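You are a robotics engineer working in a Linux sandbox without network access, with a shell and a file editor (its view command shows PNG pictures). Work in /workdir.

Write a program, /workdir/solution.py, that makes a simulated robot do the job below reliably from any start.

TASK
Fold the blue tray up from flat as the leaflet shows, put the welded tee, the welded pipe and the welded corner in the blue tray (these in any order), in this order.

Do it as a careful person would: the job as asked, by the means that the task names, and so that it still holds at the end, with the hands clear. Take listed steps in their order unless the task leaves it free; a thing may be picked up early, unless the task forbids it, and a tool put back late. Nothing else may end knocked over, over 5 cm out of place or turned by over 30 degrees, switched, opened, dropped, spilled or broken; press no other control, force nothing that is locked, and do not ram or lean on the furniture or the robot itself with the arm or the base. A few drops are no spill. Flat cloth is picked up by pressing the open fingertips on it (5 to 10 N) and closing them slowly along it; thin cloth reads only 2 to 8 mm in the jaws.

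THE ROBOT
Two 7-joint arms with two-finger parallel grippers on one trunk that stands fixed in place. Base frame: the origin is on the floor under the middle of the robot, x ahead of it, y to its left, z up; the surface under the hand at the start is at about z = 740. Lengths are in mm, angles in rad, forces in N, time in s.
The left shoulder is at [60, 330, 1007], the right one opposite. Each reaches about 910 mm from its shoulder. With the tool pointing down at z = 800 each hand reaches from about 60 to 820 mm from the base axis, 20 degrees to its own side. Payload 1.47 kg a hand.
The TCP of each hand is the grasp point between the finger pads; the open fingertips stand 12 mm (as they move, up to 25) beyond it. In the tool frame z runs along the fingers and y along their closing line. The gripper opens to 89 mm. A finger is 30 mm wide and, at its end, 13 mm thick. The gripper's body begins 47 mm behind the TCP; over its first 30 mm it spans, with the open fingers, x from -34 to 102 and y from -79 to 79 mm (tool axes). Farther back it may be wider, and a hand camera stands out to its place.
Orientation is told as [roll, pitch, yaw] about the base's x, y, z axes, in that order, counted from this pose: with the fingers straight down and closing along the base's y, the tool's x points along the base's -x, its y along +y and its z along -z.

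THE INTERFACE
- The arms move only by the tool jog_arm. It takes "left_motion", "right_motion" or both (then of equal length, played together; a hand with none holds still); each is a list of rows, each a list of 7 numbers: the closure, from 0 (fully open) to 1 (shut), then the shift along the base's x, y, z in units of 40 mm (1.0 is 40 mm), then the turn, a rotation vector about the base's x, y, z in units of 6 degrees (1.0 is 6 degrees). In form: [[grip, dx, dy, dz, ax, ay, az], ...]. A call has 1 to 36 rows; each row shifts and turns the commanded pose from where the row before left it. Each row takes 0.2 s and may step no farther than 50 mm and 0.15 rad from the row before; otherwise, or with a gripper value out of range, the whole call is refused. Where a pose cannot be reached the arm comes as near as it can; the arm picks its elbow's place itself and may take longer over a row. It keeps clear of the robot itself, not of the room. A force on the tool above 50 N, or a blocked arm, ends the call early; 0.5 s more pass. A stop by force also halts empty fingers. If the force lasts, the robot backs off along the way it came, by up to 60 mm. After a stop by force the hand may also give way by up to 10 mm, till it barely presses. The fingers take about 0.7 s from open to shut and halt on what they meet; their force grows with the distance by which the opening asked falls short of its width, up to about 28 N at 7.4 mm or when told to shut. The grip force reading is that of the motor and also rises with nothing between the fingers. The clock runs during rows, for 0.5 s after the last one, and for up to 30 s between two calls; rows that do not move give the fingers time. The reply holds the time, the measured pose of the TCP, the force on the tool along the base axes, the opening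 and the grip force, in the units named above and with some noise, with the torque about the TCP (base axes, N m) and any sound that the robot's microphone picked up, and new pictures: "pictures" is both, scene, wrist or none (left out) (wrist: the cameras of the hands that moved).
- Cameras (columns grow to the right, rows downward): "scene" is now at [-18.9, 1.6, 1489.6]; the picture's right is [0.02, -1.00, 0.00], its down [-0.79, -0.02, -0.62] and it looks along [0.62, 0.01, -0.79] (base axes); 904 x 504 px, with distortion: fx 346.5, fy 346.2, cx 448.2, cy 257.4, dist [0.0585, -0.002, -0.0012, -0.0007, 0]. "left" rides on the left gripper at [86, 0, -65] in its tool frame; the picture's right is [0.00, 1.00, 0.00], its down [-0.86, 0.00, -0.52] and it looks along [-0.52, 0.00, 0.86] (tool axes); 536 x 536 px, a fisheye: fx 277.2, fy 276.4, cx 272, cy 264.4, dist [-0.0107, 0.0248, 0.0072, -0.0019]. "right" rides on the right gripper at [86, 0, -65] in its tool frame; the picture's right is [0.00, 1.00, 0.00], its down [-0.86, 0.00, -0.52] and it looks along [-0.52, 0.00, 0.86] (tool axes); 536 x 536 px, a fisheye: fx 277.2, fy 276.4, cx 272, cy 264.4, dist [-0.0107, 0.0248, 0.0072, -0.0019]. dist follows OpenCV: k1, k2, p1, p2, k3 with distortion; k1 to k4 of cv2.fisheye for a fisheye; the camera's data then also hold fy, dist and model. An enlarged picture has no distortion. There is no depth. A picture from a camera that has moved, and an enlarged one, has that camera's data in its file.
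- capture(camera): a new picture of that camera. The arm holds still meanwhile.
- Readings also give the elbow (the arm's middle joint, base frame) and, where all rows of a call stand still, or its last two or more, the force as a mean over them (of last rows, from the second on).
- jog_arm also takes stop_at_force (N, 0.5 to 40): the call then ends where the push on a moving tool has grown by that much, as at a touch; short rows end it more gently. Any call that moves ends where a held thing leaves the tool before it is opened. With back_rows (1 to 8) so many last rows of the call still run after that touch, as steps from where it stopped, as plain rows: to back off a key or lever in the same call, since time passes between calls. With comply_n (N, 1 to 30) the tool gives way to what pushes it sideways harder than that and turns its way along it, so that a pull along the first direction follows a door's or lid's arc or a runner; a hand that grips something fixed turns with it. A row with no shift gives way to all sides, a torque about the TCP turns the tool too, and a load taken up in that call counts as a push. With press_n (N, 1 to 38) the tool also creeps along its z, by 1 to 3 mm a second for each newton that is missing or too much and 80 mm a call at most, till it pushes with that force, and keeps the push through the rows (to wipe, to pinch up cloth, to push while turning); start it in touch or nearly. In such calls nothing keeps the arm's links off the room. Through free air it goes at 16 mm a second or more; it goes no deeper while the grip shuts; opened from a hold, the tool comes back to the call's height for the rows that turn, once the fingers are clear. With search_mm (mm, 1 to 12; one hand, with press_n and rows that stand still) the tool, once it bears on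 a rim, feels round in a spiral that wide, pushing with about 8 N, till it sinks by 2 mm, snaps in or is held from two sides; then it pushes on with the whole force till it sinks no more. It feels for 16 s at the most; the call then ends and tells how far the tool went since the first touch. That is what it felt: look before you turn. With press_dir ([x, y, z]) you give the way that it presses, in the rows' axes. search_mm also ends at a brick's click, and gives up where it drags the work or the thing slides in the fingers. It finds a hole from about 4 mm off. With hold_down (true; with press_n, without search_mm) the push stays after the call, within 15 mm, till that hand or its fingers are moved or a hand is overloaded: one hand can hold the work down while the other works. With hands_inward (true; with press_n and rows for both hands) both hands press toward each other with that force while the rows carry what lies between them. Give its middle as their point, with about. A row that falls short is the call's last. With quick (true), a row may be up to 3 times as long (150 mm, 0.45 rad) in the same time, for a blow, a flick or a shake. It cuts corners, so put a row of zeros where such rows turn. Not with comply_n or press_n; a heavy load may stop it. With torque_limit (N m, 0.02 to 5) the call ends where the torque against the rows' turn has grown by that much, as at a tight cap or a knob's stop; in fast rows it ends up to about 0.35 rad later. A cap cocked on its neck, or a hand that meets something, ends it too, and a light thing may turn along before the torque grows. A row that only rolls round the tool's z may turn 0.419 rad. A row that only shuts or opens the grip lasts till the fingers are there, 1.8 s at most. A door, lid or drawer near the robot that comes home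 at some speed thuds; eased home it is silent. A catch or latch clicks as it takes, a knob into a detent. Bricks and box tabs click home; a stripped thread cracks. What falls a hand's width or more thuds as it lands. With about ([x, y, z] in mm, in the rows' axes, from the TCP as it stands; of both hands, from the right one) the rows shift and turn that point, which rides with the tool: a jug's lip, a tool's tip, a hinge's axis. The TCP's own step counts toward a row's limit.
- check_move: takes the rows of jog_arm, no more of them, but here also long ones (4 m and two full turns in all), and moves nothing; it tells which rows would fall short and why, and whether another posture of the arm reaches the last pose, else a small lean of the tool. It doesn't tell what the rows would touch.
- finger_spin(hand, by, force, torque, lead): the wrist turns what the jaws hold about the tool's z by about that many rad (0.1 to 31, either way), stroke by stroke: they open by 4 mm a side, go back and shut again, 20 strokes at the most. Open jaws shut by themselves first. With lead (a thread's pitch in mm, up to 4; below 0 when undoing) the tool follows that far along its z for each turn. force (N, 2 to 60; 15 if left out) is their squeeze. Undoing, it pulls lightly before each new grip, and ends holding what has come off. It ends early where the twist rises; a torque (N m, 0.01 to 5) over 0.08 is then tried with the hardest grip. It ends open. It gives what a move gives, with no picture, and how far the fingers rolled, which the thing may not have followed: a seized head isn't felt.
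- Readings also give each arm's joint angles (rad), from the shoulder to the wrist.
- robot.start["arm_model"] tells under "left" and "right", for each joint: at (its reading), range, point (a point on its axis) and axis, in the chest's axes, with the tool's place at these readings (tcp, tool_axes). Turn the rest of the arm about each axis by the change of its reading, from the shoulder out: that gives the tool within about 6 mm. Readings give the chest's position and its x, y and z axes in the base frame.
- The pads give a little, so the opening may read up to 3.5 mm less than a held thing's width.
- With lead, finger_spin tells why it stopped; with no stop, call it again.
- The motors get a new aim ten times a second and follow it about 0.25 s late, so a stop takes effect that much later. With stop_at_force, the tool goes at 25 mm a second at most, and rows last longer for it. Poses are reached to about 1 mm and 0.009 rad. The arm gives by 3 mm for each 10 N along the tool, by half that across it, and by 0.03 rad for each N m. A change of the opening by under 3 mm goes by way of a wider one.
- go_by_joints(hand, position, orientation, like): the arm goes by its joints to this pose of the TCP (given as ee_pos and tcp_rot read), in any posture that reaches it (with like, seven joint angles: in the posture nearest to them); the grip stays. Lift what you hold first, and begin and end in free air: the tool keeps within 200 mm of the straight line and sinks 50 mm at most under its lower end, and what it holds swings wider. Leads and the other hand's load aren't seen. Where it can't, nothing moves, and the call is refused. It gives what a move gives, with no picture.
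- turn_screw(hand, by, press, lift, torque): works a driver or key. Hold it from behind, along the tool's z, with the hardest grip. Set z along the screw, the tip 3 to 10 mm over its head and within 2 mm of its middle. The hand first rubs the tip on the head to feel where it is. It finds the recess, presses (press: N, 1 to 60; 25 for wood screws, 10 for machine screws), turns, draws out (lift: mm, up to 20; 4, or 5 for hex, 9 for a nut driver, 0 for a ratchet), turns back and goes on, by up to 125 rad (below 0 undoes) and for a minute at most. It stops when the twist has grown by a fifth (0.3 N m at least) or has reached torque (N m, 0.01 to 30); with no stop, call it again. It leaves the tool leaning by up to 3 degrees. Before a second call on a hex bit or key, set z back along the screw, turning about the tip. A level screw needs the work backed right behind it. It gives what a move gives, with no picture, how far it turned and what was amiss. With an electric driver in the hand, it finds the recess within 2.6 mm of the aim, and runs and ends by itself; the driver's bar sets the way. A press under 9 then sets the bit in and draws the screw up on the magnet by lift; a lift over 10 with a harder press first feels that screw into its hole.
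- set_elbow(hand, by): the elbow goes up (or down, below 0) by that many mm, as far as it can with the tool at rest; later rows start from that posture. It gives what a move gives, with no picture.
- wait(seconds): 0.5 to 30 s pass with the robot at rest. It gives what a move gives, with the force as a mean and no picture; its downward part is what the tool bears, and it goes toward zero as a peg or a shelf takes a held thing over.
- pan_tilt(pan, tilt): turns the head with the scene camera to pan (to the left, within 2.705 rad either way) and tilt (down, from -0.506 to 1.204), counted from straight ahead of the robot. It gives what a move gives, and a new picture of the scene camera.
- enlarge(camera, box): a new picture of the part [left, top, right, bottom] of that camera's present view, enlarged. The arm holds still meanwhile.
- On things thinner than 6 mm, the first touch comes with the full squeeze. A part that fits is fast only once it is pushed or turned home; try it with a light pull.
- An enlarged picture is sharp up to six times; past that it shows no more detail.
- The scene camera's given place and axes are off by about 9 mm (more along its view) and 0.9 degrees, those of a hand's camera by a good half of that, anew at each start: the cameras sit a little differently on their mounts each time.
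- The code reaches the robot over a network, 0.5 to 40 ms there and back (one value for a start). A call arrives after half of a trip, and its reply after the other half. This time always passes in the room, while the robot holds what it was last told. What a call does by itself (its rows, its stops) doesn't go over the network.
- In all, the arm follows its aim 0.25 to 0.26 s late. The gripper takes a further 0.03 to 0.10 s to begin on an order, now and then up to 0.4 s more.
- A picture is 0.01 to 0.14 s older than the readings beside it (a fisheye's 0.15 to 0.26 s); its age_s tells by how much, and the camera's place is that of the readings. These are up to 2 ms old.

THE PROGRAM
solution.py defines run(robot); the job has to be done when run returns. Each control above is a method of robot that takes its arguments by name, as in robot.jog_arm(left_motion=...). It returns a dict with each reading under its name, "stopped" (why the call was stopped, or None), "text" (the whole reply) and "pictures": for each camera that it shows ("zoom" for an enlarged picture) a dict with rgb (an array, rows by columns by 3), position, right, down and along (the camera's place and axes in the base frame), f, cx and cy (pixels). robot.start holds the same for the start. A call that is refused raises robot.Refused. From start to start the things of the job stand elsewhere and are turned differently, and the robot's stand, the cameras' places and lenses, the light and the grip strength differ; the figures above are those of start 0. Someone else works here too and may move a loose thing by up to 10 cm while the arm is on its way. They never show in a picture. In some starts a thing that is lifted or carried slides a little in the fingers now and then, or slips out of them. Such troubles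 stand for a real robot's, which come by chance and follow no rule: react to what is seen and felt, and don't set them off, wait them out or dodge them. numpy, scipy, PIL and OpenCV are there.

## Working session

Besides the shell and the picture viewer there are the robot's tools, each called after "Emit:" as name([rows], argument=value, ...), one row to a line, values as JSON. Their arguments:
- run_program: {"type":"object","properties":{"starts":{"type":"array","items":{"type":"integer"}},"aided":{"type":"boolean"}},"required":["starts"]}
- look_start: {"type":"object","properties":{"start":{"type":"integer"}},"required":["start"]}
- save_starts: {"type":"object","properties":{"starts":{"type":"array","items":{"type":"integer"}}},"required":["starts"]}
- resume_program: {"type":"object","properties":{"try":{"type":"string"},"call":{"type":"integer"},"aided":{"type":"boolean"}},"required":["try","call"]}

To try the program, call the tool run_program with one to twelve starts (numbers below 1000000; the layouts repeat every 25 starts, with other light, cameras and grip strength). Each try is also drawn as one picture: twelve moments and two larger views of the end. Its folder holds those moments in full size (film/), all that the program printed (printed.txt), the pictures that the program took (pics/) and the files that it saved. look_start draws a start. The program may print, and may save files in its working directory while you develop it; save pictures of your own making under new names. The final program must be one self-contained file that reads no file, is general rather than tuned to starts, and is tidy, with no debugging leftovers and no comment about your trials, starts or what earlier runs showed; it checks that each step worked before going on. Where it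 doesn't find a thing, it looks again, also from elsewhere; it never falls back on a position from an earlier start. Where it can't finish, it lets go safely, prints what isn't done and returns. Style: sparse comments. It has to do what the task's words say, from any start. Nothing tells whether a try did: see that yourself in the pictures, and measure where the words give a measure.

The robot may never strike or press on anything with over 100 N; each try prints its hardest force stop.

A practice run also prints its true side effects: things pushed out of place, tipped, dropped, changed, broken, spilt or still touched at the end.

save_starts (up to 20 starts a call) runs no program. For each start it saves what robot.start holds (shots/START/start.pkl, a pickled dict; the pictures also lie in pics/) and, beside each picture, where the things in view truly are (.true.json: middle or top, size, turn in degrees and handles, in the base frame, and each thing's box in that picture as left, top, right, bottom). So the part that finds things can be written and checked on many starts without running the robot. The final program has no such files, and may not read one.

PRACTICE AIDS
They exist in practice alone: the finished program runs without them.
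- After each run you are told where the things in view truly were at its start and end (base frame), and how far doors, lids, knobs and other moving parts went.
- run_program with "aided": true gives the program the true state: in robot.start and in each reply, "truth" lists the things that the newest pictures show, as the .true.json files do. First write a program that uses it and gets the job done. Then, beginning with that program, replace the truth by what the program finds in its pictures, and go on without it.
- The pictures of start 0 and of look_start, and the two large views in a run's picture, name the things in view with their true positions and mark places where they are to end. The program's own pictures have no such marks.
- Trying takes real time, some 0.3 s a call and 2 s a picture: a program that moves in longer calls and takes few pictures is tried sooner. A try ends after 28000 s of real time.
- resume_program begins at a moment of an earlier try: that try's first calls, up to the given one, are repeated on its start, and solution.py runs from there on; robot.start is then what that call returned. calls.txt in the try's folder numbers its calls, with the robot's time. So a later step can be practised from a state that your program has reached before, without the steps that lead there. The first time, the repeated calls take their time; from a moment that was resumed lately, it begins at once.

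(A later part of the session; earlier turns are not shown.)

```bash
cd /workdir; cat src/d_fold.py src/e_parts.py
```

```text
class Pair:
    """Both hands, shut, facing each other across the blank. The left one stands toward the yaw."""

    def __init__(self, arms, centre, yaw, mirrored):
        self.arms, self.mirrored = arms, mirrored
        self.floor = dict.fromkeys(HANDS, 0.0)
        self.bias = {h: np.zeros(2) for h in HANDS}
        self.put(centre, yaw)

    def put(self, centre, yaw):
        self.centre = centre
        self.out = {h: rz(yaw) @ vec(SIDE[h], 0, 0) for h in HANDS}
        self.axes = {'left': rz(yaw) @ DOWN, 'right': rz(yaw - 180 * self.mirrored) @ DOWN}

    def corner(self, hand):
        return vec(-15 * np.sign(self.axes[hand][:, 0] @ self.out[hand]), 0, 24.5)

    def pose(self, hand, x, z, push=0, lift=0, lean=1, roll=0):
        """The fingertips' inner edge x out from the centre and z up, bearing the forces push and lift."""
        out = self.out[hand]
        rot = turn(-out * np.radians(roll)) @ turn(np.cross(UP, out) * np.radians(lean)) @ self.axes[hand]
        place = self.centre + out * x + UP * (z + self.floor[hand]) - rot @ self.corner(hand)
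        return place - self.arms.give(hand, out * push + UP * lift), rot, 1

    def move(self, *way, **how):
        self.arms.both({h: [self.pose(h, *w) for w in way] for h in HANDS}, **how)

    def where(self, hand):
        place, rot = self.arms.pose(hand)
        offset = place + rot @ self.corner(hand) - self.centre
        return offset @ self.out[hand], offset[2] - self.floor[hand]

    def squeeze(self):
        return np.mean([self.arms.force(h) @ self.out[h] for h in HANDS])

    def land(self, x):
        """Sets the fingertips on the table; one beyond its edge stays a little below it."""
        for hand in HANDS:
            self.arms.move(hand, self.pose(hand, x, 130))
        self.move((x, 25))
        self.arms.settle(*HANDS)
        self.move((x, 8), step=20)
        depth = dict.fromkeys(HANDS, -0.5)
        for _ in range(3):
            self.arms.both({h: [self.pose(h, x, depth[h], lift=3)] * 4 for h in HANDS}, step=5)
            free = [h for h in HANDS if self.arms.force(h)[2] < 2]
            if not free:
                break
            for hand in free:
                depth[hand] -= 2
        for hand in HANDS:
            self.floor[hand] += 0 if hand in free else self.where(hand)[1]

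    def track(self, x, z, push, lift=0):
        """Moves both hands, then corrects their aims toward the squeeze and the height that were asked."""
        self.arms.both({h: [self.pose(h, x + self.bias[h][0], z + self.bias[h][1], push, lift)] * 3 for h in HANDS},
                       step=4)
        off_middle = (self.where('left')[0] - self.where('right')[0]) / 2
        for hand in HANDS:
            self.bias[hand][0] += np.clip(0.42 * (self.squeeze() - push) - 0.7 * off_middle * SIDE[hand], -3, 3)
            if z > 0:
                self.bias[hand][1] += np.clip(0.7 * (z - self.where(hand)[1]), -2, 2)


def carry(arms, tray, stations):
    """Slides the flat blank through (x, y, yaw) stations, squeezed between two opposite edges."""
    across = abs(tray.yaw) > 35
    edge, push = (WALL_EDGE, 15) if across else (FLAP_EDGE, 9)
    first = (tray.yaw + (0 if across else 90)) % 180
    offset = vec(0, 40 * across, 0)
    pair = Pair(arms, tray.centre + rz(first) @ offset, first, True)
    pair.land(edge + 14)
    pair.move((edge + 2, 0, 0, 1.5), step=4)
    for _ in range(3):
        pair.track(edge, 0, push, 2)
    for x, y, yaw in stations:
        if pair.squeeze() < push / 4:
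            break
        now = first + yaw - tray.yaw
        pair.put(vec(x, y, TABLE) + rz(now) @ offset, now)
        arms.both({h: [pair.pose(h, edge + pair.bias[h][0], 0, push, 2)] for h in HANDS}, step=6, swing=0.04)
        pair.track(edge, 0, push, 2)
    pair.move((edge + 10, 2), step=5)
    pair.move((edge + 10, 130))


def prise(pair, hinge, first_push, stages):
    """Squeezes two opposite edges and lifts them by friction till their creases yield."""
    edge = hinge + WALL
    pair.land(edge + 12)
    pair.move((edge + 2, 0, 0, 1.5), step=4)
    pair.track(edge, 0, first_push, 1.5)
    pair.track(edge, 7, first_push)
    for angle, push, lift in stages:
        pair.track(hinge + WALL * cos(angle), WALL * sin(angle) - angle / 15, push, lift)
    x, z = hinge + WALL * cos(angle), WALL * sin(angle)
    pair.move((x - 1, z - 4), (edge + 8, z - 6), (edge + 14, z), step=6)
    pair.move((edge + 14, 130))


def prise_walls(arms, tray, attempt):
    more = 4 * attempt
    prise(Pair(arms, tray.centre, tray.yaw, False), HALF_WIDTH, 12,
          ((7, 25 + more, 0), (14, 25 + more, 1), (22, 23 + more, 4), (31, 18 + more, 5)))


def prise_flaps(arms, tray, attempt):
    more = 2 * attempt
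    prise(Pair(arms, tray.centre, tray.yaw + 90, True), FLAP_EDGE - WALL, 9,
          ((7, 14 + more, 0), (14, 14 + more, 1), (24, 13 + more, 2), (35, 13 + more, 5), (47, 12 + more, 8)))


def raise_wall(arms, tray, hand):
    """Pushes a prised long wall far over, against its springing back; the other hand is a fence behind the tray."""
    pair = Pair(arms, tray.centre, tray.yaw, False)
    fence, opposite = OTHER[hand], tray.bend['wall', -SIDE[hand]]

    def at_edge(angle, push, drop):
        x = HALF_WIDTH + WALL * cos(angle) + 1.5 * sin(angle) - 0.65 * push
        return pair.pose(hand, x, WALL * sin(angle) - drop, push, 2, 1, np.clip((angle - 22) / 3, 0, 12))

    def on_face(angle, radius, push, lean, lift=0):
        return pair.pose(hand, 68 + radius * cos(angle) - 0.65 * push, 1.5 + radius * sin(angle), push, lift, lean, 12)

    if opposite > 70:
        x, z, lean, roll = HALF_WIDTH + 2.5, 2, 90 - min(opposite, 82), 12
    else:
        x, z, lean, roll = HALF_WIDTH + WALL * cos(opposite), max(1, WALL * sin(opposite) - 12), 1, 0
    arms.move(fence, pair.pose(fence, x + 20, 130, 0, 0, lean, roll))
    arms.move(hand, pair.pose(hand, WALL_EDGE + 12, 130))
    arms.both({fence: [pair.pose(fence, x + 20, 20, 0, 0, lean, roll)], hand: [pair.pose(hand, WALL_EDGE + 12, 20)]})
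    arms.settle(*HANDS)
    arms.both({fence: [pair.pose(fence, x + 12, z, 0, 0, lean, roll), pair.pose(fence, x, z, 0, 0, lean, roll)],
               hand: [pair.pose(hand, WALL_EDGE + 10, 2), at_edge(11, 0, 10)]}, step=6)
    arms.move(hand, *[at_edge(*stage) for stage in ((14, 9, 11), (22, 13, 12), (32, 11, 13), (44, 8, 14), (56, 6, 15),
                                                   (68, 5, 16), (80, 4, 16), (90, 4, 16))], step=4)
    arms.move(hand, *[on_face(a, 47, 4 * sin(a), 0.3 * (a - 90), -5 * cos(a)) for a in np.linspace(97, 140, 6)],
              *STILL * 2, step=4, swing=0.06)
    arms.call('wait', seconds=30)
    arms.move(hand, *[on_face(a, 50, 0, 10) for a in (120, 105, 90)], pair.pose(hand, 100, 45, 0, 0, 10, 12), step=8)
    arms.move(fence, pair.pose(fence, x + 25, z + 8, 0, 0, lean, roll), step=10)
    arms.both({h: [(arms.aim[h][0] + UP * 130, None, None)] for h in HANDS})


def press_down(arms, hand, waypoint, force):
    """Comes down onto a waypoint and leans on it."""
    place, rot, grip = waypoint
    arms.move(hand, (place + UP * 130, rot, grip), (place + UP * 12, None, None))
    arms.settle(hand)
    arms.move(hand, (place, rot, grip), (place - arms.give(hand, UP * force), None, None), *STILL * 3, step=4)
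    if arms.force(hand)[2] < force / 4:
        raise Trouble('nothing under the fingers')


def lift_off(arms, hand):
    arms.move(hand, (arms.pose(hand)[0] + UP * 3, None, None), step=4)
    arms.move(hand, (arms.aim[hand][0] + UP * 130, None, None))


def fold_ears(arms, tray, hand, sides):
    """Sweeps the ears of one end far inward while the other hand holds the floor."""
    end, rot = SIDE[hand], tray.rot @ rx(-12 * SIDE[hand]) @ DOWN

    def behind(side, angle, z=22, gap=0):
        reach = 15 * abs(cos(angle)) + 8 * abs(sin(angle)) + 1.5 + gap
        x, y = HALF_WIDTH - 45 * sin(angle) + reach * cos(angle), EAR_HINGE + 45 * cos(angle) + reach * sin(angle)
        return tip_at(tray.at(side * x, end * y, z), rot, 1)

    arms.move(hand, tip_at(tray.at(0, end * 170, 130), rot, 1))
    press_down(arms, OTHER[hand], tip_at(tray.at(0, -end * 90, CARD), tray.rot @ DOWN, 0.2), 16)
    arms.settle(hand)
    for side in sides:
        arms.move(hand, behind(side, 0, 100, 24), behind(side, 0, 22, 24))
        arms.move(hand, *[behind(side, a) for a in (*range(0, 91, 15), *np.linspace(102, 157, 6))], step=8)
        arms.call('wait', seconds=10)
        arms.move(hand, *[behind(side, a) for a in (140, 120, 100, 80, 60)], behind(side, 55, 22, 5), step=10)
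        arms.move(hand, behind(side, 55, 100, 5))
    lift_off(arms, OTHER[hand])


def pin_floor(arms, tray, hand):
    end = SIDE[hand]
    rot = tray.rot @ rx(-24 * end) @ DOWN
    press_down(arms, hand, (tray.at(0, 30 * end, CARD) - rot @ vec(0, 8 * end, 24.5), rot, 1), 20)


def tuck_walls(arms, tray, hand, sides):
    """Pushes long walls that sag outward a little past upright."""
    end = SIDE[hand]
    rot = tray.rot @ rx(-10 * end) @ DOWN

    def beside(side, angle, z=48):
        return tip_at(tray.at(side * (83 + 60 * cos(angle)), 70 * end, z), rot, 1)

    pin_floor(arms, tray, OTHER[hand])
    for side in sides:
        arms.move(hand, beside(side, 50, 110), beside(side, 50))
        arms.move(hand, beside(side, 93), *STILL, step=6)
        arms.move(hand, beside(side, 75), step=2)
        arms.move(hand, beside(side, 60), beside(side, 60, 110))
    lift_off(arms, OTHER[hand])


def brace_ears(arms, tray, hand):
    """Bears down on both ears of one end, which holds the tray still and its long walls upright."""
    end = SIDE[hand]
    rot = tray.rot @ rx(-8 * end) @ rz(90 * end) @ DOWN

    def astride(z, share, force=0):
        width = OPENING - share * max(0, sag[1] + sag[-1])
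        place, _, grip = tip_at(tray.at((1 - share) * (sag[1] - sag[-1]) / 2, 106 * end, z), rot, closure(width))
        return place - arms.give(hand, UP * force), rot, grip

    sag = {s: WALL * sin(88 - tray.bend['wall', s]) for s in SIGNS}
    arms.move(hand, astride(140, 0), astride(80, 0))
    arms.settle(hand)
    arms.move(hand, astride(66, 0, 6), *STILL * 3, step=4)
    arms.move(hand, astride(65, 0.5, 11), *STILL * 2, astride(64, 1, 16), *STILL * 3, step=4)
    if arms.force(hand)[2] < 4:
        raise Trouble('no ears under the fingers')


def hold_end(arms, tray, hand):
    """Takes a finished end wall between the fingers and bears down on it."""
    end = SIDE[hand]
    place, rot = tray.at(0, 104.7 * end, 50), tray.rot @ DOWN
    arms.move(hand, (place + UP * 100, rot, closure(36)), (place + UP * 45, None, None))
    arms.settle(hand)
    arms.move(hand, (place, rot, None), (None, None, 1), *STILL * 4, step=15)
    if not 5 < arms.width(hand) < 14:
        raise Trouble('no end wall between the fingers')
    arms.move(hand, (place - arms.give(hand, UP * 10), None, None), *STILL, step=4)


def let_go(arms, hand, width):
    arms.move(hand, (None, None, closure(width)), *STILL * 3)
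    lift_off(arms, hand)


def at_end(arms, tray, hand, u, z, width, lean, twist=35, push=0, lift=0):
    """The waypoint with the inner finger's corner u beyond the end's crease and z up."""
    end = SIDE[hand]
    rot = tray.rot @ rx(-end * lean) @ ry(-twist) @ DOWN
    place, _, grip = tip_at(tray.at(-2, end * (HALF_LENGTH + u), z), rot, closure(width), -end)
    return place - rot @ vec(15, 0, 0) - arms.give(hand, tray.rot @ vec(0, end * push, lift)), rot, grip


def pinch(arms, tray, hand, z, width):
    return at_end(arms, tray, hand, -3.3 - width / 2, z, width, 0)


def roll_end(arms, tray, hand):
    """One finger stands the outer wall up, the other rolls the inner wall over the ears and down till it clicks."""
    pose = partial(at_end, arms, tray, hand)

    def ray(angle):
        return vec(cos(angle), sin(angle))

    def on_inner(outer, inner, along):
        strip = outer + 0.29 * (inner - outer)
        return vec(0, 1.5) + OUTER * ray(outer) + STRIP * ray(strip) + along * ray(inner) + 1.5 * ray(inner - 90)

    def shove(outer, inner, lean, width, twist=0, push=2):
        u, z = on_inner(outer, inner, INNER) - 13 * ray(max(inner, 90 - lean)) + 10 * ray(-lean)
        return pose(u, max(z, 1 + (width + 8) * sin(lean)), width, lean, twist, push)

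    def span(inner, along, lean, lift, slack=0):
        u, z = on_inner(89, inner, along)
        return pose(u, z, (2.5 - u) / cos(lean) + slack, lean, lift=lift)

    arms.move(hand, pose(155, 140, 10, 0, 0), pose(155, 20, 10, 0, 0))
    arms.settle(hand)
    arms.move(hand, pose(153, 1, 10, 0, 0), shove(0, 12, 0, 10), shove(0, 20, 0, 10, 0, 5), shove(0, 30, 0, 10, 0, 5),
              shove(0, 42, 0, 10, 0, 4), shove(0, 55, 5, 10), shove(0, 66, 15, 10), shove(2, 70, 32, 10), step=6, swing=0.08)
    arms.move(hand, shove(10, 78, 32, 25, 6), shove(20, 90, 30, 45, 12), shove(35, 106, 28, 62, 20),
              shove(50, 122, 28, 62, 28), shove(65, 139, 28, 62, 35), shove(78, 152, 30, 62, 35, 1),
              span(165, 38, 30, 1, 10), *STILL * 2, step=6, swing=0.08)
    for stage in ((180, 36, 30, 2, 2), (192, 33, 27, 3), (205, 30, 22, 3), (220, 26, 15, 2), (235, 22, 8, 1),
                  (250, 19, 3, 0), (260, 17, 0, 0)):
        arms.move(hand, span(*stage), *STILL * 2, step=3, swing=0.04)
        if norm(arms.force(hand)) > 25:
            break
    else:
        press_home(arms, tray, hand)
    leave_end(arms, hand)


def press_home(arms, tray, hand):
    """With the end wall lightly between the fingers: slides down it till the palm presses the tabs in."""
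    arms.move(hand, pinch(arms, tray, hand, 52, 7), *STILL * 3, step=2)
    clicks = arms.clicks
    for z in (44, 34, 24, 18, *np.arange(15, -18, -2.5)):
        arms.move(hand, pinch(arms, tray, hand, z, 7), *STILL * 2, step=2)
        if arms.force(hand)[2] > (32 if arms.clicks >= clicks + 2 else 39):
            break


def leave_end(arms, hand):
    arms.move(hand, (None, None, min(0.8, arms.grip[hand])), *STILL * 3)
    arms.move(hand, (arms.aim[hand][0] + UP * 20, None, None), (None, None, min(0.5, arms.grip[hand])), *STILL * 3, step=10)
    arms.move(hand, (arms.aim[hand][0] + UP * 120, None, None))


def press_again(arms, tray, hand):
    arms.move(hand, pinch(arms, tray, hand, 150, 30), pinch(arms, tray, hand, 80, 30))
    arms.settle(hand)
    arms.move(hand, pinch(arms, tray, hand, 52, 30), step=8)
    press_home(arms, tray, hand)
    leave_end(arms, hand)


class Grasp:
    """A way to hold a part: the point between the fingertips, the hand's yaw, and its lean about the closing line."""

    def __init__(self, part, point, yaw, lean, width):
        self.part, self.yaw, self.lean, self.width = part, yaw, lean, width
        self.point = point + UP * 15 * abs(sin(lean))

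    def pose(self, gap, lift=0, part=None):
        """The waypoint with the fingers a gap wider than the part, which may lie elsewhere."""
        part = part or self.part
        rot = rz(self.yaw + part.yaw - self.part.yaw) @ ry(self.lean) @ DOWN
        place = tip_at(part.at(*self.part.local(self.point)) + UP * lift, rot, closure(self.width))[0]
        return place, rot, 1 if gap is None else closure(self.width + gap)


def cloud(things):
    return np.vstack([thing.points() for thing in things])


def hover(arms, hand, place, height, things):
    """Brings a hand's camera over a place, or as near to that as it safely can."""
    way = (place - shoulder(hand)) * (1, 1, 0)
    rot = rz(heading(way) + 20 * SIDE[hand]) @ DOWN
    poses = [(shoulder(hand) + way / norm(way) * reach + UP * height, rot, 0)
             for reach in np.arange(min(norm(way), 620), 0, -20)]
    pose = next(pose for pose in poses if clearance(pose, cloud(things)) > 15)
    arms.move(hand, (pose[0] + UP * 50, rot, 0), pose, *STILL * 2)


def plan_grasp(arms, hand, part, things):
    """The most upright grasp that the arm reaches and that leaves room round the hand."""
    points, options = cloud(things), []
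    for point, line, width in part.grasps():
        yaw = wrist_yaw(hand, point, line)
        outward = cos(yaw - heading(point - shoulder(hand)))
        for lean in (0, 15, 30, 40):
            grasp = Grasp(part, point, yaw, -lean * np.sign(outward), width)
            room = min(clearance(grasp.pose(24, lift), points) for lift in (0, 25, 50, 90))
            options.append((lean + 0.15 * width - 5 * abs(outward) + 6 * max(0, 12 - room), grasp))
    for _, grasp in sorted(options, key=lambda option: option[0]):
        if arms.reaches(hand, grasp.pose(24, 90), grasp.pose(24)):
            return grasp
    raise Trouble(f'the {part.name} is out of reach')


def pick(arms, hand, grasp):
    arms.move(hand, grasp.pose(24, 90), grasp.pose(24, 45))
    arms.settle(hand)
    arms.move(hand, grasp.pose(24, 40))
    if arms.feel(hand, grasp.pose(24)[0], 6) > 6:
        raise Trouble(f'the fingers met something over the {grasp.part.name}')
    arms.move(hand, (None, None, closure(grasp.width + 6)), (None, None, 1), *STILL * 3)
    if not grasp.width - 4.5 < arms.width(hand) < grasp.width + 8:
        raise Trouble(f'no {grasp.part.name} between the fingers')


def bring(arms, hand, grasp, goal, floor):
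    """Lifts the held part over everything and sets it down gently as the goal shows it."""
    halfway = goal.moved(*(grasp.part.centre[:2] + goal.centre[:2]) / 2, (grasp.part.yaw + goal.yaw) / 2)
    ways = ([grasp.pose(None, 90)], [grasp.pose(None, 90, halfway), grasp.pose(None, 90, goal)],
            [grasp.pose(None, floor + 25, goal)])
    for way in ways:
        if not arms.move(hand, *way, step=20, swing=0.1, carrying=True) or arms.width(hand) < max(2, grasp.width - 8):
            raise Trouble(f'the {grasp.part.name} slipped out of the fingers')
    arms.feel(hand, grasp.pose(None, floor - 2, goal)[0], 3)
    arms.move(hand, (None, None, closure(grasp.width + 14)), *STILL * 2)
    arms.move(hand, (arms.aim[hand][0] + UP * 100, None, None), step=25)


def goal_in_tray(hand, grasp, tray, inside):
    """Where in the tray the held part goes: with most room for it and for the hand, the pipe nearest the middle."""
    def room(goal):
        gaps = [clearance(grasp.pose(14, CARD, goal), cloud([tray] + inside)),
                *((HALF_WIDTH - 2, HALF_LENGTH - 8) - np.abs(tray.local(goal.points())[:, :2]).max(axis=0)),
                *(norm(goal.points()[::4, None] - other.points()[::4]).min() for other in inside)]
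        return min(*gaps, 10) - 0.05 * abs(abs(tray.local(goal.centre)[1]) - 56 * (goal.name != 'pipe'))

    goals = [grasp.part.moved(*tray.at(x, y, 0)[:2],
                              grasp.part.yaw - grasp.yaw + wrist_yaw(hand, tray.at(x, y, 0), tray.yaw + line))
             for x in (0, -20, 20) for y in SIDE[hand] * vec(56, 28, 0, -28, -56) for line in (0, 90)]
    return max(goals, key=room)
```

```bash
cd /workdir; cat src/c_see.py src/c_eyes.py
```

```text
CAMERAS = ('scene', *HANDS)


def camera_axes(picture):
    return np.array([picture[key] for key in ('right', 'down', 'along')])


class View:
    """An undistorted picture of the place round a point, corrected by its camera's error: a turn and a shift."""

    def __init__(self, camera, picture, error, point, grain):
        self.camera, self.picture, self.grain = camera, picture, grain
        self.correct(error)
        self.pixel = (point - self.place) @ self.axes[2] / picture['f']
        self.shrink = self.pixel / grain
        rgb = cv2.GaussianBlur(picture['rgb'].astype(np.float32), (0, 0), 0.8)
        self.light = rgb.sum(axis=2) + 30
        self.tint = rgb[..., 2] - rgb[..., 0]
        self.blue = self.tint / self.light
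        hue = self.tint / (self.light - 20)
        grey = (hue - min(np.percentile(hue, 15), -0.12) - 0.058) / 0.04
        self.bright = self.light / np.percentile(self.light[hue <= np.percentile(hue, 30)], 70)
        self.classes = {'blue': (self.blue - 0.1) / 0.05,
                        'wood': np.minimum(-grey, (self.bright - 0.66) / 0.1),
                        'paper': np.minimum(grey, (self.bright - 0.8) / 0.1),
                        'steel': np.minimum(np.minimum(grey, (0.15 - hue) / 0.03), (0.95 - self.bright) / 0.1)}
        self.areas = {name: cv2.resize(np.clip(self.classes[name], -1, 1), None, None, self.shrink, self.shrink,
                                       cv2.INTER_AREA) for name in ('blue', 'steel')}

    def correct(self, error):
        self.axes = turn(np.radians(error[:3])) @ camera_axes(self.picture)
        self.place = self.picture['position'] + error[3:] @ self.axes

    def project(self, points):
        local = (points - self.place) @ self.axes.T
        centre = self.picture['cx'], self.picture['cy']
        return local[..., :2] / np.maximum(local[..., 2:], 1) * self.picture['f'] + centre

    def ground(self, pixel, height):
        """The point that a pixel shows, at that height over the table."""
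        ray = vec(*(vec(*pixel) - (self.picture['cx'], self.picture['cy'])), self.picture['f']) @ self.axes
        return self.place + ray * (TABLE + height - self.place[2]) / ray[2]

    def silhouette(self, solids):
        mask = np.zeros(self.areas['blue'].shape, np.uint8)
        for solid in solids:
            corners = np.int32(np.clip((self.project(solid) + 0.5) * self.shrink - 0.5, -3000, 3000) * 16)
            cv2.fillConvexPoly(mask, cv2.convexHull(corners), 1, shift=4)
        return mask

    @staticmethod
    def read(image, pixels):
        """The image at these pixels, NaN outside it."""
        values = map_coordinates(image, [pixels[..., 1].ravel(), pixels[..., 0].ravel()], order=1, cval=np.nan)
        return values.reshape(pixels.shape[:-1])


def rim_points(view, frames, names):
    """The rims of the faces that the panels turn to a camera: points, and the ways that their sides run and face."""
    points, runs, outs = [], [], []
    for name in names:
        (origin, axes), samples = frames[name], RIMS[name[0]]
        face = np.sign((view.place - origin) @ axes[2]) * CARD / 2
        points.append(origin + samples[:, :2] @ axes[:2] + face * axes[2])
        runs.append(samples[:, 2:] @ axes[:2])
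        outs.append(samples[:, 2:] @ [-axes[1], axes[0]])
    return np.vstack(points), np.vstack(runs), np.vstack(outs)


def visible_rims(view, frames, names):
    """The rim points' pixels, their outward normals in the picture, and which of them no other panel hides."""
    points, runs, outs = rim_points(view, frames, names)
    pixels = view.project(points)
    normals = (view.project(points + runs) - pixels)[:, ::-1] * (1, -1)
    normals /= norm(normals)[:, None] + 1e-9
    across = np.sum(normals * (view.project(points + outs) - pixels), axis=1) * view.pixel
    seen = np.abs(across) > 0.15
    for name, (origin, axes) in frames.items():
        eye, local = axes @ (view.place - origin), (points - origin) @ axes.T
        share = local[:, 2] / (local[:, 2] - eye[2] + 1e-9)
        hit = local[:, :2] + share[:, None] * (eye[:2] - local[:, :2])
        outline = np.array(OUTLINES[name[0]])
        seen &= ~((share > 0) & (share < 1) & np.all((hit > outline.min(0)) & (hit < outline.max(0)), axis=1))
    return pixels, normals * np.sign(across)[:, None], seen


def match_edges(tray, view, reach):
    """For the visible rim points, where the blue ends within so many mm: indices, pixels and normals."""
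    frames = tray.panels()
    pixels, normals, seen = visible_rims(view, frames, frames)
    span = int(reach / view.pixel) + 2
    steps = np.arange(-span, span + 1.0)
    probes = pixels[:, None] + steps[:, None] * normals[:, None]
    blue, tint = np.clip(view.read(view.blue, probes), -0.05, 0.3), view.read(view.tint, probes)
    drop, slope = np.nan_to_num(blue[:, :-2] - blue[:, 2:]), np.nan_to_num(tint[:, :-2] - tint[:, 2:])
    best = np.argmax((drop * np.abs(slope))[:, 1:-1] * (1 - 0.5 * np.abs(steps[2:-2]) / span), axis=1) + 1
    before, peak, after = (slope[np.arange(len(drop)), best + i] for i in (-1, 0, 1))
    offset = steps[best + 1] + np.clip(0.5 * (before - after) / np.minimum(before - 2 * peak + after, -1e-6), -1, 1)
    found = np.flatnonzero(seen & (drop.max(axis=1) > 0.05) & (peak > 0))
    return found, (pixels + offset[:, None] * normals)[found], normals[found]


def fit_tray(tray, views, errors=None, reaches=(6, 3, 1.5)):
    """Draws the model's rims onto the pictures' edges. Given the mounts' errors, it corrects those too."""
    cameras = list(errors or ())

    def apply(values):
        for view in views if errors else ():
            view.correct(values[3 + len(CREASES):].reshape(-1, 6)[cameras.index(view.camera)])
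        return tray.shifted(values[:3]).bent(dict(zip(CREASES, values[3:])))

    def misfit(values):
        frames = apply(values).panels()
        gaps = [np.sum((view.project(rim_points(view, frames, frames)[0][found]) - pixels) * normals, axis=1) * view.pixel
                for view, (found, pixels, normals) in zip(views, matches)]
        return np.r_[np.arcsinh(np.hstack(gaps) / (0.25 * reach)), (values - prior) / spread]

    prior = np.r_[0, 0, 0, [tray.bend[c] for c in CREASES], np.zeros(6 * len(cameras))]
    bends = [0.01 if c in tray.hidden() else 3 if c[0] == 'strip' else 8 for c in CREASES]
    spread = np.r_[50, 50, 20, bends, [0.6, 0.6, 0.6, 4, 4, 4] * len(cameras)]
    values = np.r_[prior[:3 + len(CREASES)], np.ravel([errors[c] for c in cameras])]
    for reach in reaches:
        matches = [match_edges(apply(values), view, reach) for view in views]
        values = least_squares(misfit, values, x_scale=spread, max_nfev=5).x
    for camera, error in zip(cameras, values[3 + len(CREASES):].reshape(-1, 6)):
        errors[camera] = error
    return apply(values)


def likeness(thing, views):
    """The area of the thing's own colour that its model covers, less the other area that it covers."""
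    solids = thing.solids()
    return sum(cv2.sumElems(v.areas[thing.colour] * v.silhouette(solids))[0] * v.grain ** 2 for v in views)


def coverage(thing, views):
    """The share of the model's picture that has the thing's colour."""
    return np.mean(np.hstack([v.areas[thing.colour][v.silhouette(thing.solids()) > 0] > 0 for v in views] + [False]))


def climb(thing, views, sizes):
    """Shifts and turns a model, by steps of these sizes, till it fits best."""
    best, steps = likeness(thing, views), np.diag([1, 1, 57 / thing.radius])
    for size in sizes:
        before = None
        while best != before:
            before = best
            for step in size * np.vstack([steps, -steps]):
                other = thing.shifted(step)
                score = likeness(other, views)
                if score > best:
                    thing, best = other, score
    return thing


def edge_evidence(tray, views, ear):
    """How many of an ear's free rim points lie on an edge of any kind, less a share of those that don't."""
    frames, evidence = tray.panels(), 0
    for view in views:
        pixels, normals, seen = visible_rims(view, frames, [ear])
        seen &= RIMS['ear'][:, 1] > 8
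        probes = pixels[seen, None] + np.linspace(-3, 3, 5)[:, None] / view.pixel * normals[seen, None]
        layers = np.clip(view.read(view.blue, probes) / 0.2, 0, 1), np.log(view.read(view.light, probes))
        evidence += np.nansum(np.minimum(np.abs(np.diff(layers)).sum(axis=(0, 2)) / 0.6, 1) - 0.4)
    return evidence


def best_bend(tray, options, score, margin):
    """The tray bent in the way that scores best; a change has to show clearly."""
    return max([tray] + [tray.bent(bend) for bend in options], key=lambda t: score(t) + margin * (t is tray))


def read_tray(tray, views):
    """Tries the panels at all their angles, one after the other, and then fits the whole."""
    def flap(end, outer, rest):
        strip = max(0, 0.5 * (rest - 25))
        return {('outer', end): outer, ('strip', end): strip, ('inner', end): rest - strip}

    for sign in SIGNS * 2:
        tray = climb(tray, views, (16, 8, 4, 2))
        tray = best_bend(tray, [{('wall', sign): a} for a in range(0, 112, 3)], lambda t: likeness(t, views), 300)
        flaps = [flap(sign, a, b) for a in range(0, 91, 6) for b in range(0, min(2 * a + 70, 181), 10)]
        tray = best_bend(tray, flaps, lambda t: likeness(t, views), 300)
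    tray = fit_tray(tray.bent(dict.fromkeys(tray.hidden(), 90)), views, reaches=(6, 3))
    for ear in [c for c in CREASES if c[0] == 'ear' and tray.bend['wall', c[1]] > 45 and c not in tray.hidden()]:
        tray = best_bend(tray, [{ear: a} for a in range(0, 126, 3)], lambda t: edge_evidence(t, views, ear), 6)
    return fit_tray(tray, views, reaches=(3, 1.5))


def read_part(names, point, views):
    """Which of the parts lies near a point, and how."""
    def merit(part):
        return likeness(part, views) * (1 if part.usual else 0.93)

    tries = []
    for name in names:
        for roll in PRISMS[name][2]:
            start = climb(Part(name, roll, *point[:2], 0), views, (8,))
            turned = [climb(start.shifted((0, 0, yaw)), views, (4,)) for yaw in range(0, 360, 45)]
            tries += [climb(part, views, (2, 1)) for part in sorted(turned, key=merit)[-2:]]
    return climb(max(tries, key=merit), views, (1, 0.5))


def read_contents(tray, view, expected):
    """The parts that a view from above shows in the tray, trying first those that were put there."""
    area = view.areas['steel']
    area[view.silhouette([np.array([tray.at(s * 62, e * 99, z) for s in SIGNS for e in SIGNS for z in (0, 30)])]) == 0] = -1
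    found, expected = [], list(expected)
    while names := [name for name in PRISMS if all(name != part.name for part in found)]:
        if expected:
            part = climb(expected.pop(), [view], (8, 4, 2, 1))
            if coverage(part, [view]) < 0.75:
                continue
        else:
            row, column = np.unravel_index(np.argmax(cv2.blur(area, (25, 25))), area.shape)
            part = read_part(names, view.ground(vec(column, row) / view.shrink, 20), [view])
            if coverage(part, [view]) < 0.6:
                break
        found.append(part)
        area[view.silhouette(part.solids()) > 0] = -0.3
    return found


def patches(mask, share):
    """Those patches of a mask that have at least a share of the largest one's area."""
    _, labels, stats, _ = cv2.connectedComponentsWithStats(cv2.morphologyEx(np.uint8(mask), cv2.MORPH_OPEN, np.ones((5, 5))))
    areas = np.r_[0, stats[1:, cv2.CC_STAT_AREA]]
    return (areas >= max(1, share * areas.max()))[labels]


class Table:
    """The table top's outline and the leaflet on it, from a wide view."""

    def __init__(self, view):
        grid = np.stack(np.meshgrid(np.arange(240, 1000, 2.0), np.arange(-700, 700, 2.0), TABLE), axis=-1)[:, :, 0]
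        pixels = view.project(grid)
        self.outline = cv2.convexHull(np.float32(grid[patches(view.read(view.classes['wood'], pixels) > 0, 0.2)][:, :2]))
        on_top = cv2.fillConvexPoly(np.zeros(grid.shape[:2], np.uint8), np.int32((self.outline - grid[0, 0, :2]) / 2), 1)
        paper = grid[patches((view.read(view.classes['paper'], pixels) > 0) & (on_top > 0), 1)]
        self.leaflet = None
        if len(paper) > 2000:
            def foot(yaw):
                local = paper @ rz(yaw)
                return local[local[:, 0] < np.percentile(local[:, 0], 0.1) + 8]

            yaw = max(np.arange(-45, 45, 0.5), key=lambda a: len(foot(a)))
            local = foot(yaw)
            self.leaflet = Leaflet(*(rz(yaw) @ vec(local[:, 0].min(), (local[:, 1].min() + local[:, 1].max()) / 2, 0))[:2], yaw)

    def margin(self, point):
        """How far inside the table's edge a point lies."""
        return cv2.pointPolygonTest(self.outline, (float(point[0]), float(point[1])), True)

    def front(self, y):
        return next(x for x in range(240, 1000) if self.margin((x, y)) > 0)

    def blobs(self, view, known):
        """The places on the table where a view shows steel that no known thing accounts for, the largest first."""
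        size = np.ones([int(7 / view.grain) | 1] * 2)
        hidden = cv2.dilate(view.silhouette([solid for thing in known for solid in thing.solids()]), size)
        mask = cv2.morphologyEx(np.uint8((view.areas['steel'] > 0) & (hidden == 0)), cv2.MORPH_OPEN, size)
        _, _, stats, middles = cv2.connectedComponentsWithStats(mask)
        areas = stats[:, cv2.CC_STAT_AREA] * view.grain ** 2
        places = [view.ground(middles[i] / view.shrink, 18) for i in np.argsort(-areas) if i and 100 < areas[i] < 12000]
        return [place for place in places if self.margin(place) > 5]


class Eyes:
    """Takes the pictures and keeps what is known of the cameras' errors."""

    def __init__(self, arms):
        self.arms = arms
        self.errors = {camera: np.zeros(6) for camera in CAMERAS}
        self.lenses = dict(arms.state['pictures'])
        self.mounts = {}
        for hand in HANDS:
            (place, rot), lens = arms.pose(hand), self.lenses[hand]
            self.mounts[hand] = (lens['position'] - place) @ rot, camera_axes(lens) @ rot

    def turn_head(self, pan, tilt):
        self.lenses.update(self.arms.call('pan_tilt', pan=pan, tilt=tilt)['pictures'])

    def zoom(self, camera, points, grain=2.0):
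        """An enlarged view of the part of a camera's picture that holds these points."""
        lens = self.lenses[camera]
        place, axes = lens['position'], camera_axes(lens)
        if camera in HANDS:
            (origin, rot), (offset, axes) = self.arms.pose(camera), self.mounts[camera]
            place, axes = origin + rot @ offset, axes @ rot.T
        local = (points - place) @ axes.T
        off_axis = norm(local[:, :2]) + 1e-6
        angle = np.minimum(np.arctan2(off_axis, local[:, 2]), 1.4)
        radius = lens['f'] * (angle if camera in HANDS else np.tan(angle))
        pixels = local[:, :2] * (radius / off_axis)[:, None] + (lens['cx'], lens['cy'])
        size = vec(*lens['rgb'].shape[1::-1])
        box = *np.clip(pixels.min(axis=0), 0, size - 40), *np.clip(pixels.max(axis=0), 40, size)
        picture = self.arms.call('enlarge', camera=camera, box=[int(v) for v in box])['pictures']['zoom']
        return View(camera, picture, self.errors[camera], points.mean(axis=0), grain)

    def around(self, camera, points, margin, grain=2.0):
        shifts = margin * np.vstack([np.eye(3), -np.eye(3)])
        return self.zoom(camera, np.vstack([np.vstack(points) + shift for shift in shifts]), grain)

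    def wide(self, camera='scene'):
        return self.zoom(camera, np.array([(x, y, TABLE) for x in (310, 950) for y in (-620, 620)]))

    def search(self, tray):
        """Looks for the tray all over the table."""
        views = [self.wide()]
        tries = (tray.moved(x, y, yaw) for x in range(400, 800, 40) for y in range(-360, 361, 40) for yaw in range(-90, 90, 15))
        return climb(max(tries, key=lambda t: likeness(t, views)), views, (16, 8, 4, 2))

    def measure(self, tray):
        """With both hands at rest: where the tray is and how it is bent, starting from what is expected."""
        for _ in range(4):
            views = [self.around(camera, tray.solids(), 35) for camera in CAMERAS]
            start, tray = tray, read_tray(tray, views)
            if coverage(tray, views) < 0.75:
                tray = self.search(start)
            elif norm(tray.centre - start.centre) < 25:
                return tray
        raise GiveUp('the tray is not to be seen')

    def calibrate(self, tray):
        """Looks at the flat blank from many sides and corrects the cameras so that their pictures agree."""
        views = [self.around(camera, tray.solids(), 25) for camera in CAMERAS]
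        for hand in HANDS:
            side = SIDE[hand]
            middle = vec(min(tray.centre[0], 520), side * max(side * tray.centre[1], -40), TABLE + 210)
            for yaw in (10 * side, 110 * side):
                self.arms.move(hand, (middle - rz(yaw) @ vec(80, 0, 0) + (0, 60 * side, 0), rz(yaw) @ DOWN, 0), *STILL * 2)
                views.append(self.around(hand, tray.solids(), 25))
            self.arms.rest(hand)
        return fit_tray(tray, views, self.errors, (25, 16, 10, 6, 3, 1.5, 1.5))

    def find_parts(self, table, known, names):
        """With both hands at rest: those of the named parts that lie on the table."""
        parts, names, checked = [], list(names), []
        for camera in CAMERAS:
            wide = self.wide(camera) if names else None
            while names and (places := [place for place in table.blobs(wide, known + parts)
                                        if all(norm(place - other) > 10 for other in checked)]):
                checked.append(place := places[0])
                views = [self.around(c, [place], 70, 0.8) for c in ('scene', nearer_hand(place))]
                part = read_part(names, place, views)
                if coverage(part, views) > 0.6 and all(norm(part.centre - p.centre) > 25 for p in parts):
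                    parts.append(part)
                    names.remove(part.name)
        return parts
```

```bash
cd /workdir; cat src/z_dbg.py src/x_job.py src/y_truth.py src/dev.sh src/mk.sh src/rec.py src/t_load.py; cut -c1-250 runs/060_start27/log.txt | head -80
```

```text
import pickle as _pk, time as _time
np.set_printoptions(precision=1, suppress=True, linewidth=200)
TRUTH = {}
_LOG = open('log.txt', 'w', buffering=1); _print = print
def print(*a, **k): _print(*a, **k, file=_LOG)
RECORD = []
_init = Arms.__init__
def _init2(self, robot):
    _init(self, robot)
    if 'arm_model' not in self.state: self.state['arm_model'] = _ARM
    _note(robot.start)
Arms.__init__ = _init2
def _note(r):
    for t in r.get('truth', []) or []: TRUTH[t['name'].replace('blue tray ', '')] = t
_call = Arms.call
def _call2(self, control, **a):
    r = _call(self, control, **a); _note(r); self.n = getattr(self, 'n', 0) + 1
    if r.get('stopped') and 'as much as was asked' not in r['stopped']: print('   STOP', self.n, r['stopped'][:160])
    if 'left_ee_pos' in r:
        for l in r['text'].split('\n'):
            if l and not l.startswith(('left_', 'right_', 'clock', 'chest', 'head', 'left joints', 'right joints', 'stopped in', 'stops so far')): print('  >', self.n, l[:200])
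    return r
Arms.call = _call2
def record(tag, arms, pics):
    pics = {k: {**v, 'rgb': cv2.imencode('.png', v['rgb'])[1]} for k, v in pics.items()}
    _pk.dump(dict(tag=tag, n=arms.n, pics=pics, truth=dict(TRUTH), state={k: v for k, v in arms.state.items() if k not in ('pictures', 'truth')}), open('rec.pkl', 'ab'))
_BOXES=[((-29,29),(-50,50),(-100,-47)),((-38,38),(-50,50),(-215,-100)),((-8,8),(-81,81),(-100,-36)),((68,104),(-16,16),(-104,-60)),((25,70),(-6,6),(-130,-90)),((-67,-30),(-22,22),(-145,-95)),((-15,15),(-14,14),(-47,24.5))]
_B=np.array(_BOXES,float)
_P=np.vstack([np.array(np.meshgrid(*[np.linspace(a,b,max(2,int((b-a)/12)+1)) for a,b in bx])).reshape(3,-1).T for bx in _BOXES])
def _gap(a,b):
    X=((_P@a[1].T+a[0])-b[0])@b[1]
    d=np.maximum(np.maximum(_B[None,:,:,0]-X[:,None],X[:,None]-_B[None,:,:,1]),0)
    return np.linalg.norm(d,axis=2).min()
_both=Arms.both
def _both2(s,ways,step=40,swing=.14,**kw):
    p={h:list(s.aim[h]) for h in HANDS}; m={h:s.rows(h,w,step,swing)[0] for h,w in ways.items()}; worst=1e9
    for i in range(max(len(v) for v in m.values())):
        for h,v in m.items():
            if i<len(v): p[h]=[p[h][0]+40*np.array(v[i][1:4]),turn(np.radians(6*np.array(v[i][4:])))@p[h][1]]
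        if np.linalg.norm(p['left'][0]-p['right'][0])<330: worst=min(worst,_gap(p['left'],p['right']))
    if worst<12: print('   !! hand gap %.0f at'%worst,getattr(s,'n',0))
    if worst<3: raise RuntimeError('hands would meet')
    return _both(s,ways,step,swing,**kw)
Arms.both=_both2
_ARM={'left': {'at': [0.68644, -0.26372, -0.24016, 1.9998, -0.06301, 1.39853, -2.67629], 'range': [[-3.05433, 3.05433], [-2.02458, 2.05949], [-3.05433, 3.05433], [-0.05236, 3.15905], [-3.05433, 3.05433], [-1.65806, 3.10669], [-3.05433, 3.05433]], 'point': [[60.0, 330.0, 0.0], [60.0, 330.0, 0.0], [0.9, 378.4, 282.9], [46.9, 356.8, 296.2], [362.6, 204.0, 313.6], [362.6, 204.0, 313.6], [430.5, 169.9, 216.6]], 'axis': [[0.0, 0.0, -1.0], [0.6337, 0.7736, 0.0], [0.2016, -0.1651, -0.9654], [0.4379, 0.8969, -0.062], [-0.8806, 0.4418, 0.1715], [0.4484, 0.8938, 0.0], [0.0, -0.0001, 1.0]], 'slides': [False, False, False, False, False, False, False], 'tcp': [430.5, 169.9, 66.8], 'tool_axes': [[-1.0, -0.0004, 0.0], [-0.0004, 1.0, 0.0001], [0.0, 0.0001, -1.0]]}, 'right': {'at': [1.4872, -0.42883, -0.88855, 2.05792, -0.3365, 1.37427, -2.4281], 'range': [[-3.05433, 3.05433], [-2.02458, 2.05949], [-3.05433, 3.05433], [-0.05236, 3.15905], [-3.05433, 3.05433], [-1.65806, 3.10669], [-3.05433, 3.05433]], 'point': [[60.0, -330.0, 0.0], [60.0, -330.0, 0.0], [49.8, -451.4, 266.5], [92.9, -424.8, 280.2], [374.5, -215.1, 285.6], [374.5, -215.1, 285.6], [432.2, -165.4, 188.7]], 'axis': [[0.0, 0.0, 1.0], [-0.9965, 0.0835, 0.0], [-0.0347, -0.4144, 0.9094], [-0.5693, 0.7561, 0.3228], [0.7421, 0.6416, -0.194], [-0.6542, 0.7563, -0.0012], [0.0017, -0.0001, -1.0]], 'slides': [False, False, False, False, False, False, False], 'tcp': [432.4, -165.4, 38.9], 'tool_axes': [[-1.0, 0.0003, -0.0017], [0.0003, 1.0, -0.0001], [0.0017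, -0.0001, -1.0]]}}

_zoom = Eyes.zoom
def _zoom2(s, cam, pts, grain=2.0):
    v = _zoom(s, cam, pts, grain); s.arms.state['errors'] = dict(s.errors); record('zoom', s.arms, {cam: v.picture}); return v
Eyes.zoom = _zoom2
def sp(p): return '%s/%s(%.0f %.0f %.0f)' % (p.name, p.roll, *p.centre[:2], p.yaw)
def _wrap(cls, name, after):
    f = getattr(cls, name)
    def g(s, *a, **k):
        r = f(s, *a, **k); after(s, r, *a); return r
    g.__name__ = name; setattr(cls, name, g)
_wrap(Job, 'look', lambda s, r: print(s.arms.n, show(s.tray), ('| ' + show(true_tray())) if TRUTH else ''))
_wrap(Job, 'survey', lambda s, r: print('   parts', *[sp(p) for p in s.parts], 'front', s.table.front(40), 'leaflet %.0f %.0f %.1f' % (*s.table.leaflet.centre[:2], s.table.leaflet.yaw) if s.table.leaflet else None))
_wrap(Job, 'check_inside', lambda s, r: print('   inside', *[sp(p) for p in s.inside]))
_wrap(Eyes, 'calibrate', lambda s, r, t: print('   cal', {k: np.round(v, 2).tolist() for k, v in s.errors.items()}))
_att = Job.attempt
def _att2(s, step, *a):
    print('>>', s.arms.n, step.__name__, *[sp(x) if isinstance(x, Part) else x for x in a if isinstance(x, (str, int, Part, list))]); return _att(s, step, *a)
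Job.attempt = _att2
_pick = pick
def pick(arms, hand, g):
    print('   pick', hand, sp(g.part), 'yaw %.0f lean %.0f w %.0f' % (g.yaw, g.lean, g.width)); _pick(arms, hand, g); print('   width', arms.width(hand))
_bring = bring
def bring(arms, hand, g, goal, floor):
    print('   to', sp(goal)); _bring(arms, hand, g, goal, floor)
_run = run
def run(robot):
    import traceback, sys
    try: (MAIN or _run)(robot)
    except Exception: print(*traceback.format_exc().split('\n')[-8:], sep='\n')
    _print(open('log.txt').read()[-200:].split('\n')[-2])
MAIN = None


def true_tray(T=None):
    T = T or TRUTH
    b = T['blue tray']; t = Tray(*b['centre'][:2], wrap(b['yaw'] - 90, 180))
    for n, v in T.items():
        if 'now' not in v or not n.startswith(('left', 'right', 'front', 'back')): continue
        e = 1 if n.startswith('left') else -1; s = 1 if 'back' in n else -1
        if abs(wrap(b['yaw'] + 90 - t.yaw)) > 90: e, s = -e, -s
        k = ('ear', s, e) if 'ear' in n else ('outer', e) if 'outer' in n else ('inner', e) if 'inner' in n else ('strip', e) if 'top' in n else ('wall', s)
        t.bend[k] = v['now']
    return t
def show(t):
    b = t.bend
    return '%.1f %.1f %.1f W %.0f %.0f E+ %.0f %.0f E- %.0f %.0f F+ %.0f %.0f %.0f F- %.0f %.0f %.0f' % (*t.centre[:2], t.yaw, b['wall', 1], b['wall', -1], b['ear', 1, 1], b['ear', -1, 1], b['ear', 1, -1], b['ear', -1, -1], *[b[n, e] for e in SIGNS for n in ('outer', 'strip', 'inner')])
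#!/bin/bash
cd /workdir/src; ./mk.sh a_base.py b_tray.py c_see.py c_eyes.py d_fold.py e_parts.py f_job.py z_dbg.py y_truth.py x_job.py x_run.py
#!/bin/bash
cd /workdir/src; cat "$@" > /workdir/solution.py; python3 -m py_compile /workdir/solution.py
import pickle,cv2,numpy as np,glob
def load(d):
    f=open(glob.glob(f'/workdir/runs/{d}*/rec.pkl')[0],'rb'); R=[]
    while f.peek(1):
        x=pickle.load(f); R+= x if isinstance(x,list) else [x]
    for r in R:
        for v in r['pics'].values(): v['rgb']=cv2.imdecode(v['rgb'],1)
    return R
def mont(ims,cols,w,out='/workdir/pics/m.png'):
    ims=[cv2.resize(np.ascontiguousarray(i),(w,int(i.shape[0]*w/i.shape[1])),interpolation=cv2.INTER_AREA if w<i.shape[1] else cv2.INTER_CUBIC) for i in ims]
    rows=[]
    for k in range(0,len(ims),cols):
        r=ims[k:k+cols]; h=max(i.shape[0] for i in r); r=[np.pad(i,((0,h-i.shape[0]),(0,0),(0,0))) for i in r]
        r+= [r[0]*0]*(cols-len(r)); rows.append(np.hstack(r))
    cv2.imwrite(out,np.vstack(rows)[...,::-1])
from rec import *
import time
for f in ('a_base.py','b_tray.py','c_see.py','y_truth.py'): exec(open('/workdir/src/'+f).read())
np.set_printoptions(precision=2,suppress=True,linewidth=200)
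def undist(c):
    if c.get('model')!='fisheye': return c
    K=np.array([[c['f'],0,c['cx']],[0,c['fy'],c['cy']],[0,0,1]]); N=np.array([[260.,0,400],[0,260,400],[0,0,1]])
    return {**c,'rgb':cv2.fisheye.undistortImage(c['rgb'],K,np.array(c['dist']),Knew=N,new_size=(800,800)),'f':260.,'cx':400,'cy':400}
def views(r,err,c=(520,40,740),g=2.): return [View(k,undist(p),err[k],vec(*c),g) for k,p in r['pics'].items()]
def draw(v,t,reach=1.5):
    im=v.picture['rgb'].copy(); fr=t.panels(); px,n,seen=visible_rims(v,fr,fr); found=match_edges(t,v,reach)[0]
    for i in np.flatnonzero(seen): cv2.circle(im,tuple(np.round(px[i]*16).astype(int)),16,(0,255,0) if i in found else (255,0,0),-1,cv2.LINE_AA,4)
    return im
   cal {'scene': [-0.13, -0.84, 0.52, 6.43, 1.39, -14.54], 'left': [-0.17, -0.63, 0.26, -1.71, 3.78, -4.12], 'right': [0.13, 0.02, 0.01, 3.6, -5.28, -6.8]}
26 663.7 165.8 4.2 W 0 -0 E+ -0 -0 E- 0 0 F+ -0 -0 1 F- 0 1 -1 
   parts tee/0(454 111 -10) pipe/None(437 -337 111) corner/None(539 -497 205) front 369 leaflet 827 -26 -7.5
>> 34 shift_part tee/0(454 111 -10)
shift_part: no room to put the tee aside
42 663.6 165.8 4.2 W 0 -0 E+ -0 -0 E- -0 0 F+ -0 -0 0 F- 0 1 -1 
   parts tee/0(454 110 -10) pipe/None(437 -337 45) corner/None(539 -497 205) front 369 leaflet 826 -26 -7.5
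>> 50 shift_part tee/0(454 110 -10)
shift_part: no room to put the tee aside
58 663.7 165.8 4.2 W 0 -0 E+ -0 -0 E- 0 0 F+ -0 -0 0 F- 0 1 -1 
   parts tee/0(454 110 -9) pipe/None(437 -337 14) corner/None(539 -497 204) front 369 leaflet 827 -26 -7.5
>> 66 shift_part tee/0(454 110 -9)
shift_part: no room to put the tee aside
74 663.6 165.7 4.2 W 0 -0 E+ -0 -0 E- 0 0 F+ -0 -0 1 F- 0 0 -1 
   parts tee/0(454 110 -9) pipe/None(437 -337 48) corner/None(539 -498 204) front 369 leaflet 827 -26 -7.5
>> 82 shift_part tee/0(454 110 -9)
shift_part: no room to put the tee aside
90 663.6 165.8 4.2 W 0 -0 E+ -0 -0 E- -0 0 F+ -0 -0 0 F- 0 1 -1 
   parts tee/0(453 110 -8) pipe/None(437 -337 39) corner/None(539 -498 203) front 369 leaflet 827 -26 -7.5
>> 98 shift_part tee/0(453 110 -8)
shift_part: no room to put the tee aside
106 663.6 165.7 4.2 W 0 -0 E+ -0 -0 E- 0 0 F+ -0 -1 1 F- 0 1 -1 
   parts tee/0(454 110 -9) pipe/None(437 -337 128) corner/None(538 -498 203) front 369 leaflet 827 -26 -7.5
>> 114 shift_part tee/0(454 110 -9)
shift_part: no room to put the tee aside
122 663.6 165.7 4.2 W 0 -0 E+ -0 -0 E- 0 0 F+ -0 -0 1 F- 0 1 -1 
   parts tee/0(454 110 -10) pipe/None(437 -337 130) corner/None(539 -498 203) front 369 leaflet 827 -26 -7.5
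>> 130 shift_part tee/0(454 110 -10)
shift_part: no room to put the tee aside
138 663.6 165.8 4.2 W 0 -0 E+ -0 -0 E- 0 0 F+ -0 -0 0 F- 0 1 -1 
   parts tee/0(454 111 -9) pipe/None(437 -337 95) corner/None(539 -498 203) front 369 leaflet 827 -26 -7.5
>> 146 shift_part tee/0(454 111 -9)
shift_part: no room to put the tee aside
154 663.7 165.8 4.2 W 0 -0 E+ -0 -0 E- -0 0 F+ -0 0 0 F- 0 1 -2 
   parts tee/0(453 110 -10) pipe/None(437 -337 106) corner/None(539 -497 205) front 369 leaflet 827 -26 -7.5
>> 162 shift_part tee/0(453 110 -10)
shift_part: no room to put the tee aside
170 663.5 165.8 4.2 W 0 -0 E+ -0 -0 E- 0 0 F+ -0 0 0 F- 0 1 -1 
   parts tee/0(453 111 -10) pipe/None(437 -337 45) corner/None(539 -498 203) front 369 leaflet 826 -27 -7.0
>> 178 shift_part tee/0(453 111 -10)
shift_part: no room to put the tee aside
186 663.4 165.9 4.2 W 0 -0 E+ -0 -0 E- 0 0 F+ -0 -0 0 F- 0 1 -1 
   parts tee/0(453 110 -8) pipe/None(437 -337 106) corner/None(539 -498 203) front 369 leaflet 827 -26 -7.5
>> 194 shift_part tee/0(453 110 -8)
shift_part: no room to put the tee aside
202 663.7 165.8 4.2 W 0 -0 E+ -0 -0 E- 0 0 F+ -0 -0 0 F- 0 1 -1 
   parts tee/0(454 111 -9) pipe/None(437 -337 108) corner/None(539 -498 203) front 369 leaflet 827 -26 -7.5
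>> 210 shift_part tee/0(454 111 -9)
shift_part: no room to put the tee aside
Not done: folding the tray, the tee, the pipe, the corner (the blank could not be slid to a place to fold it).
```

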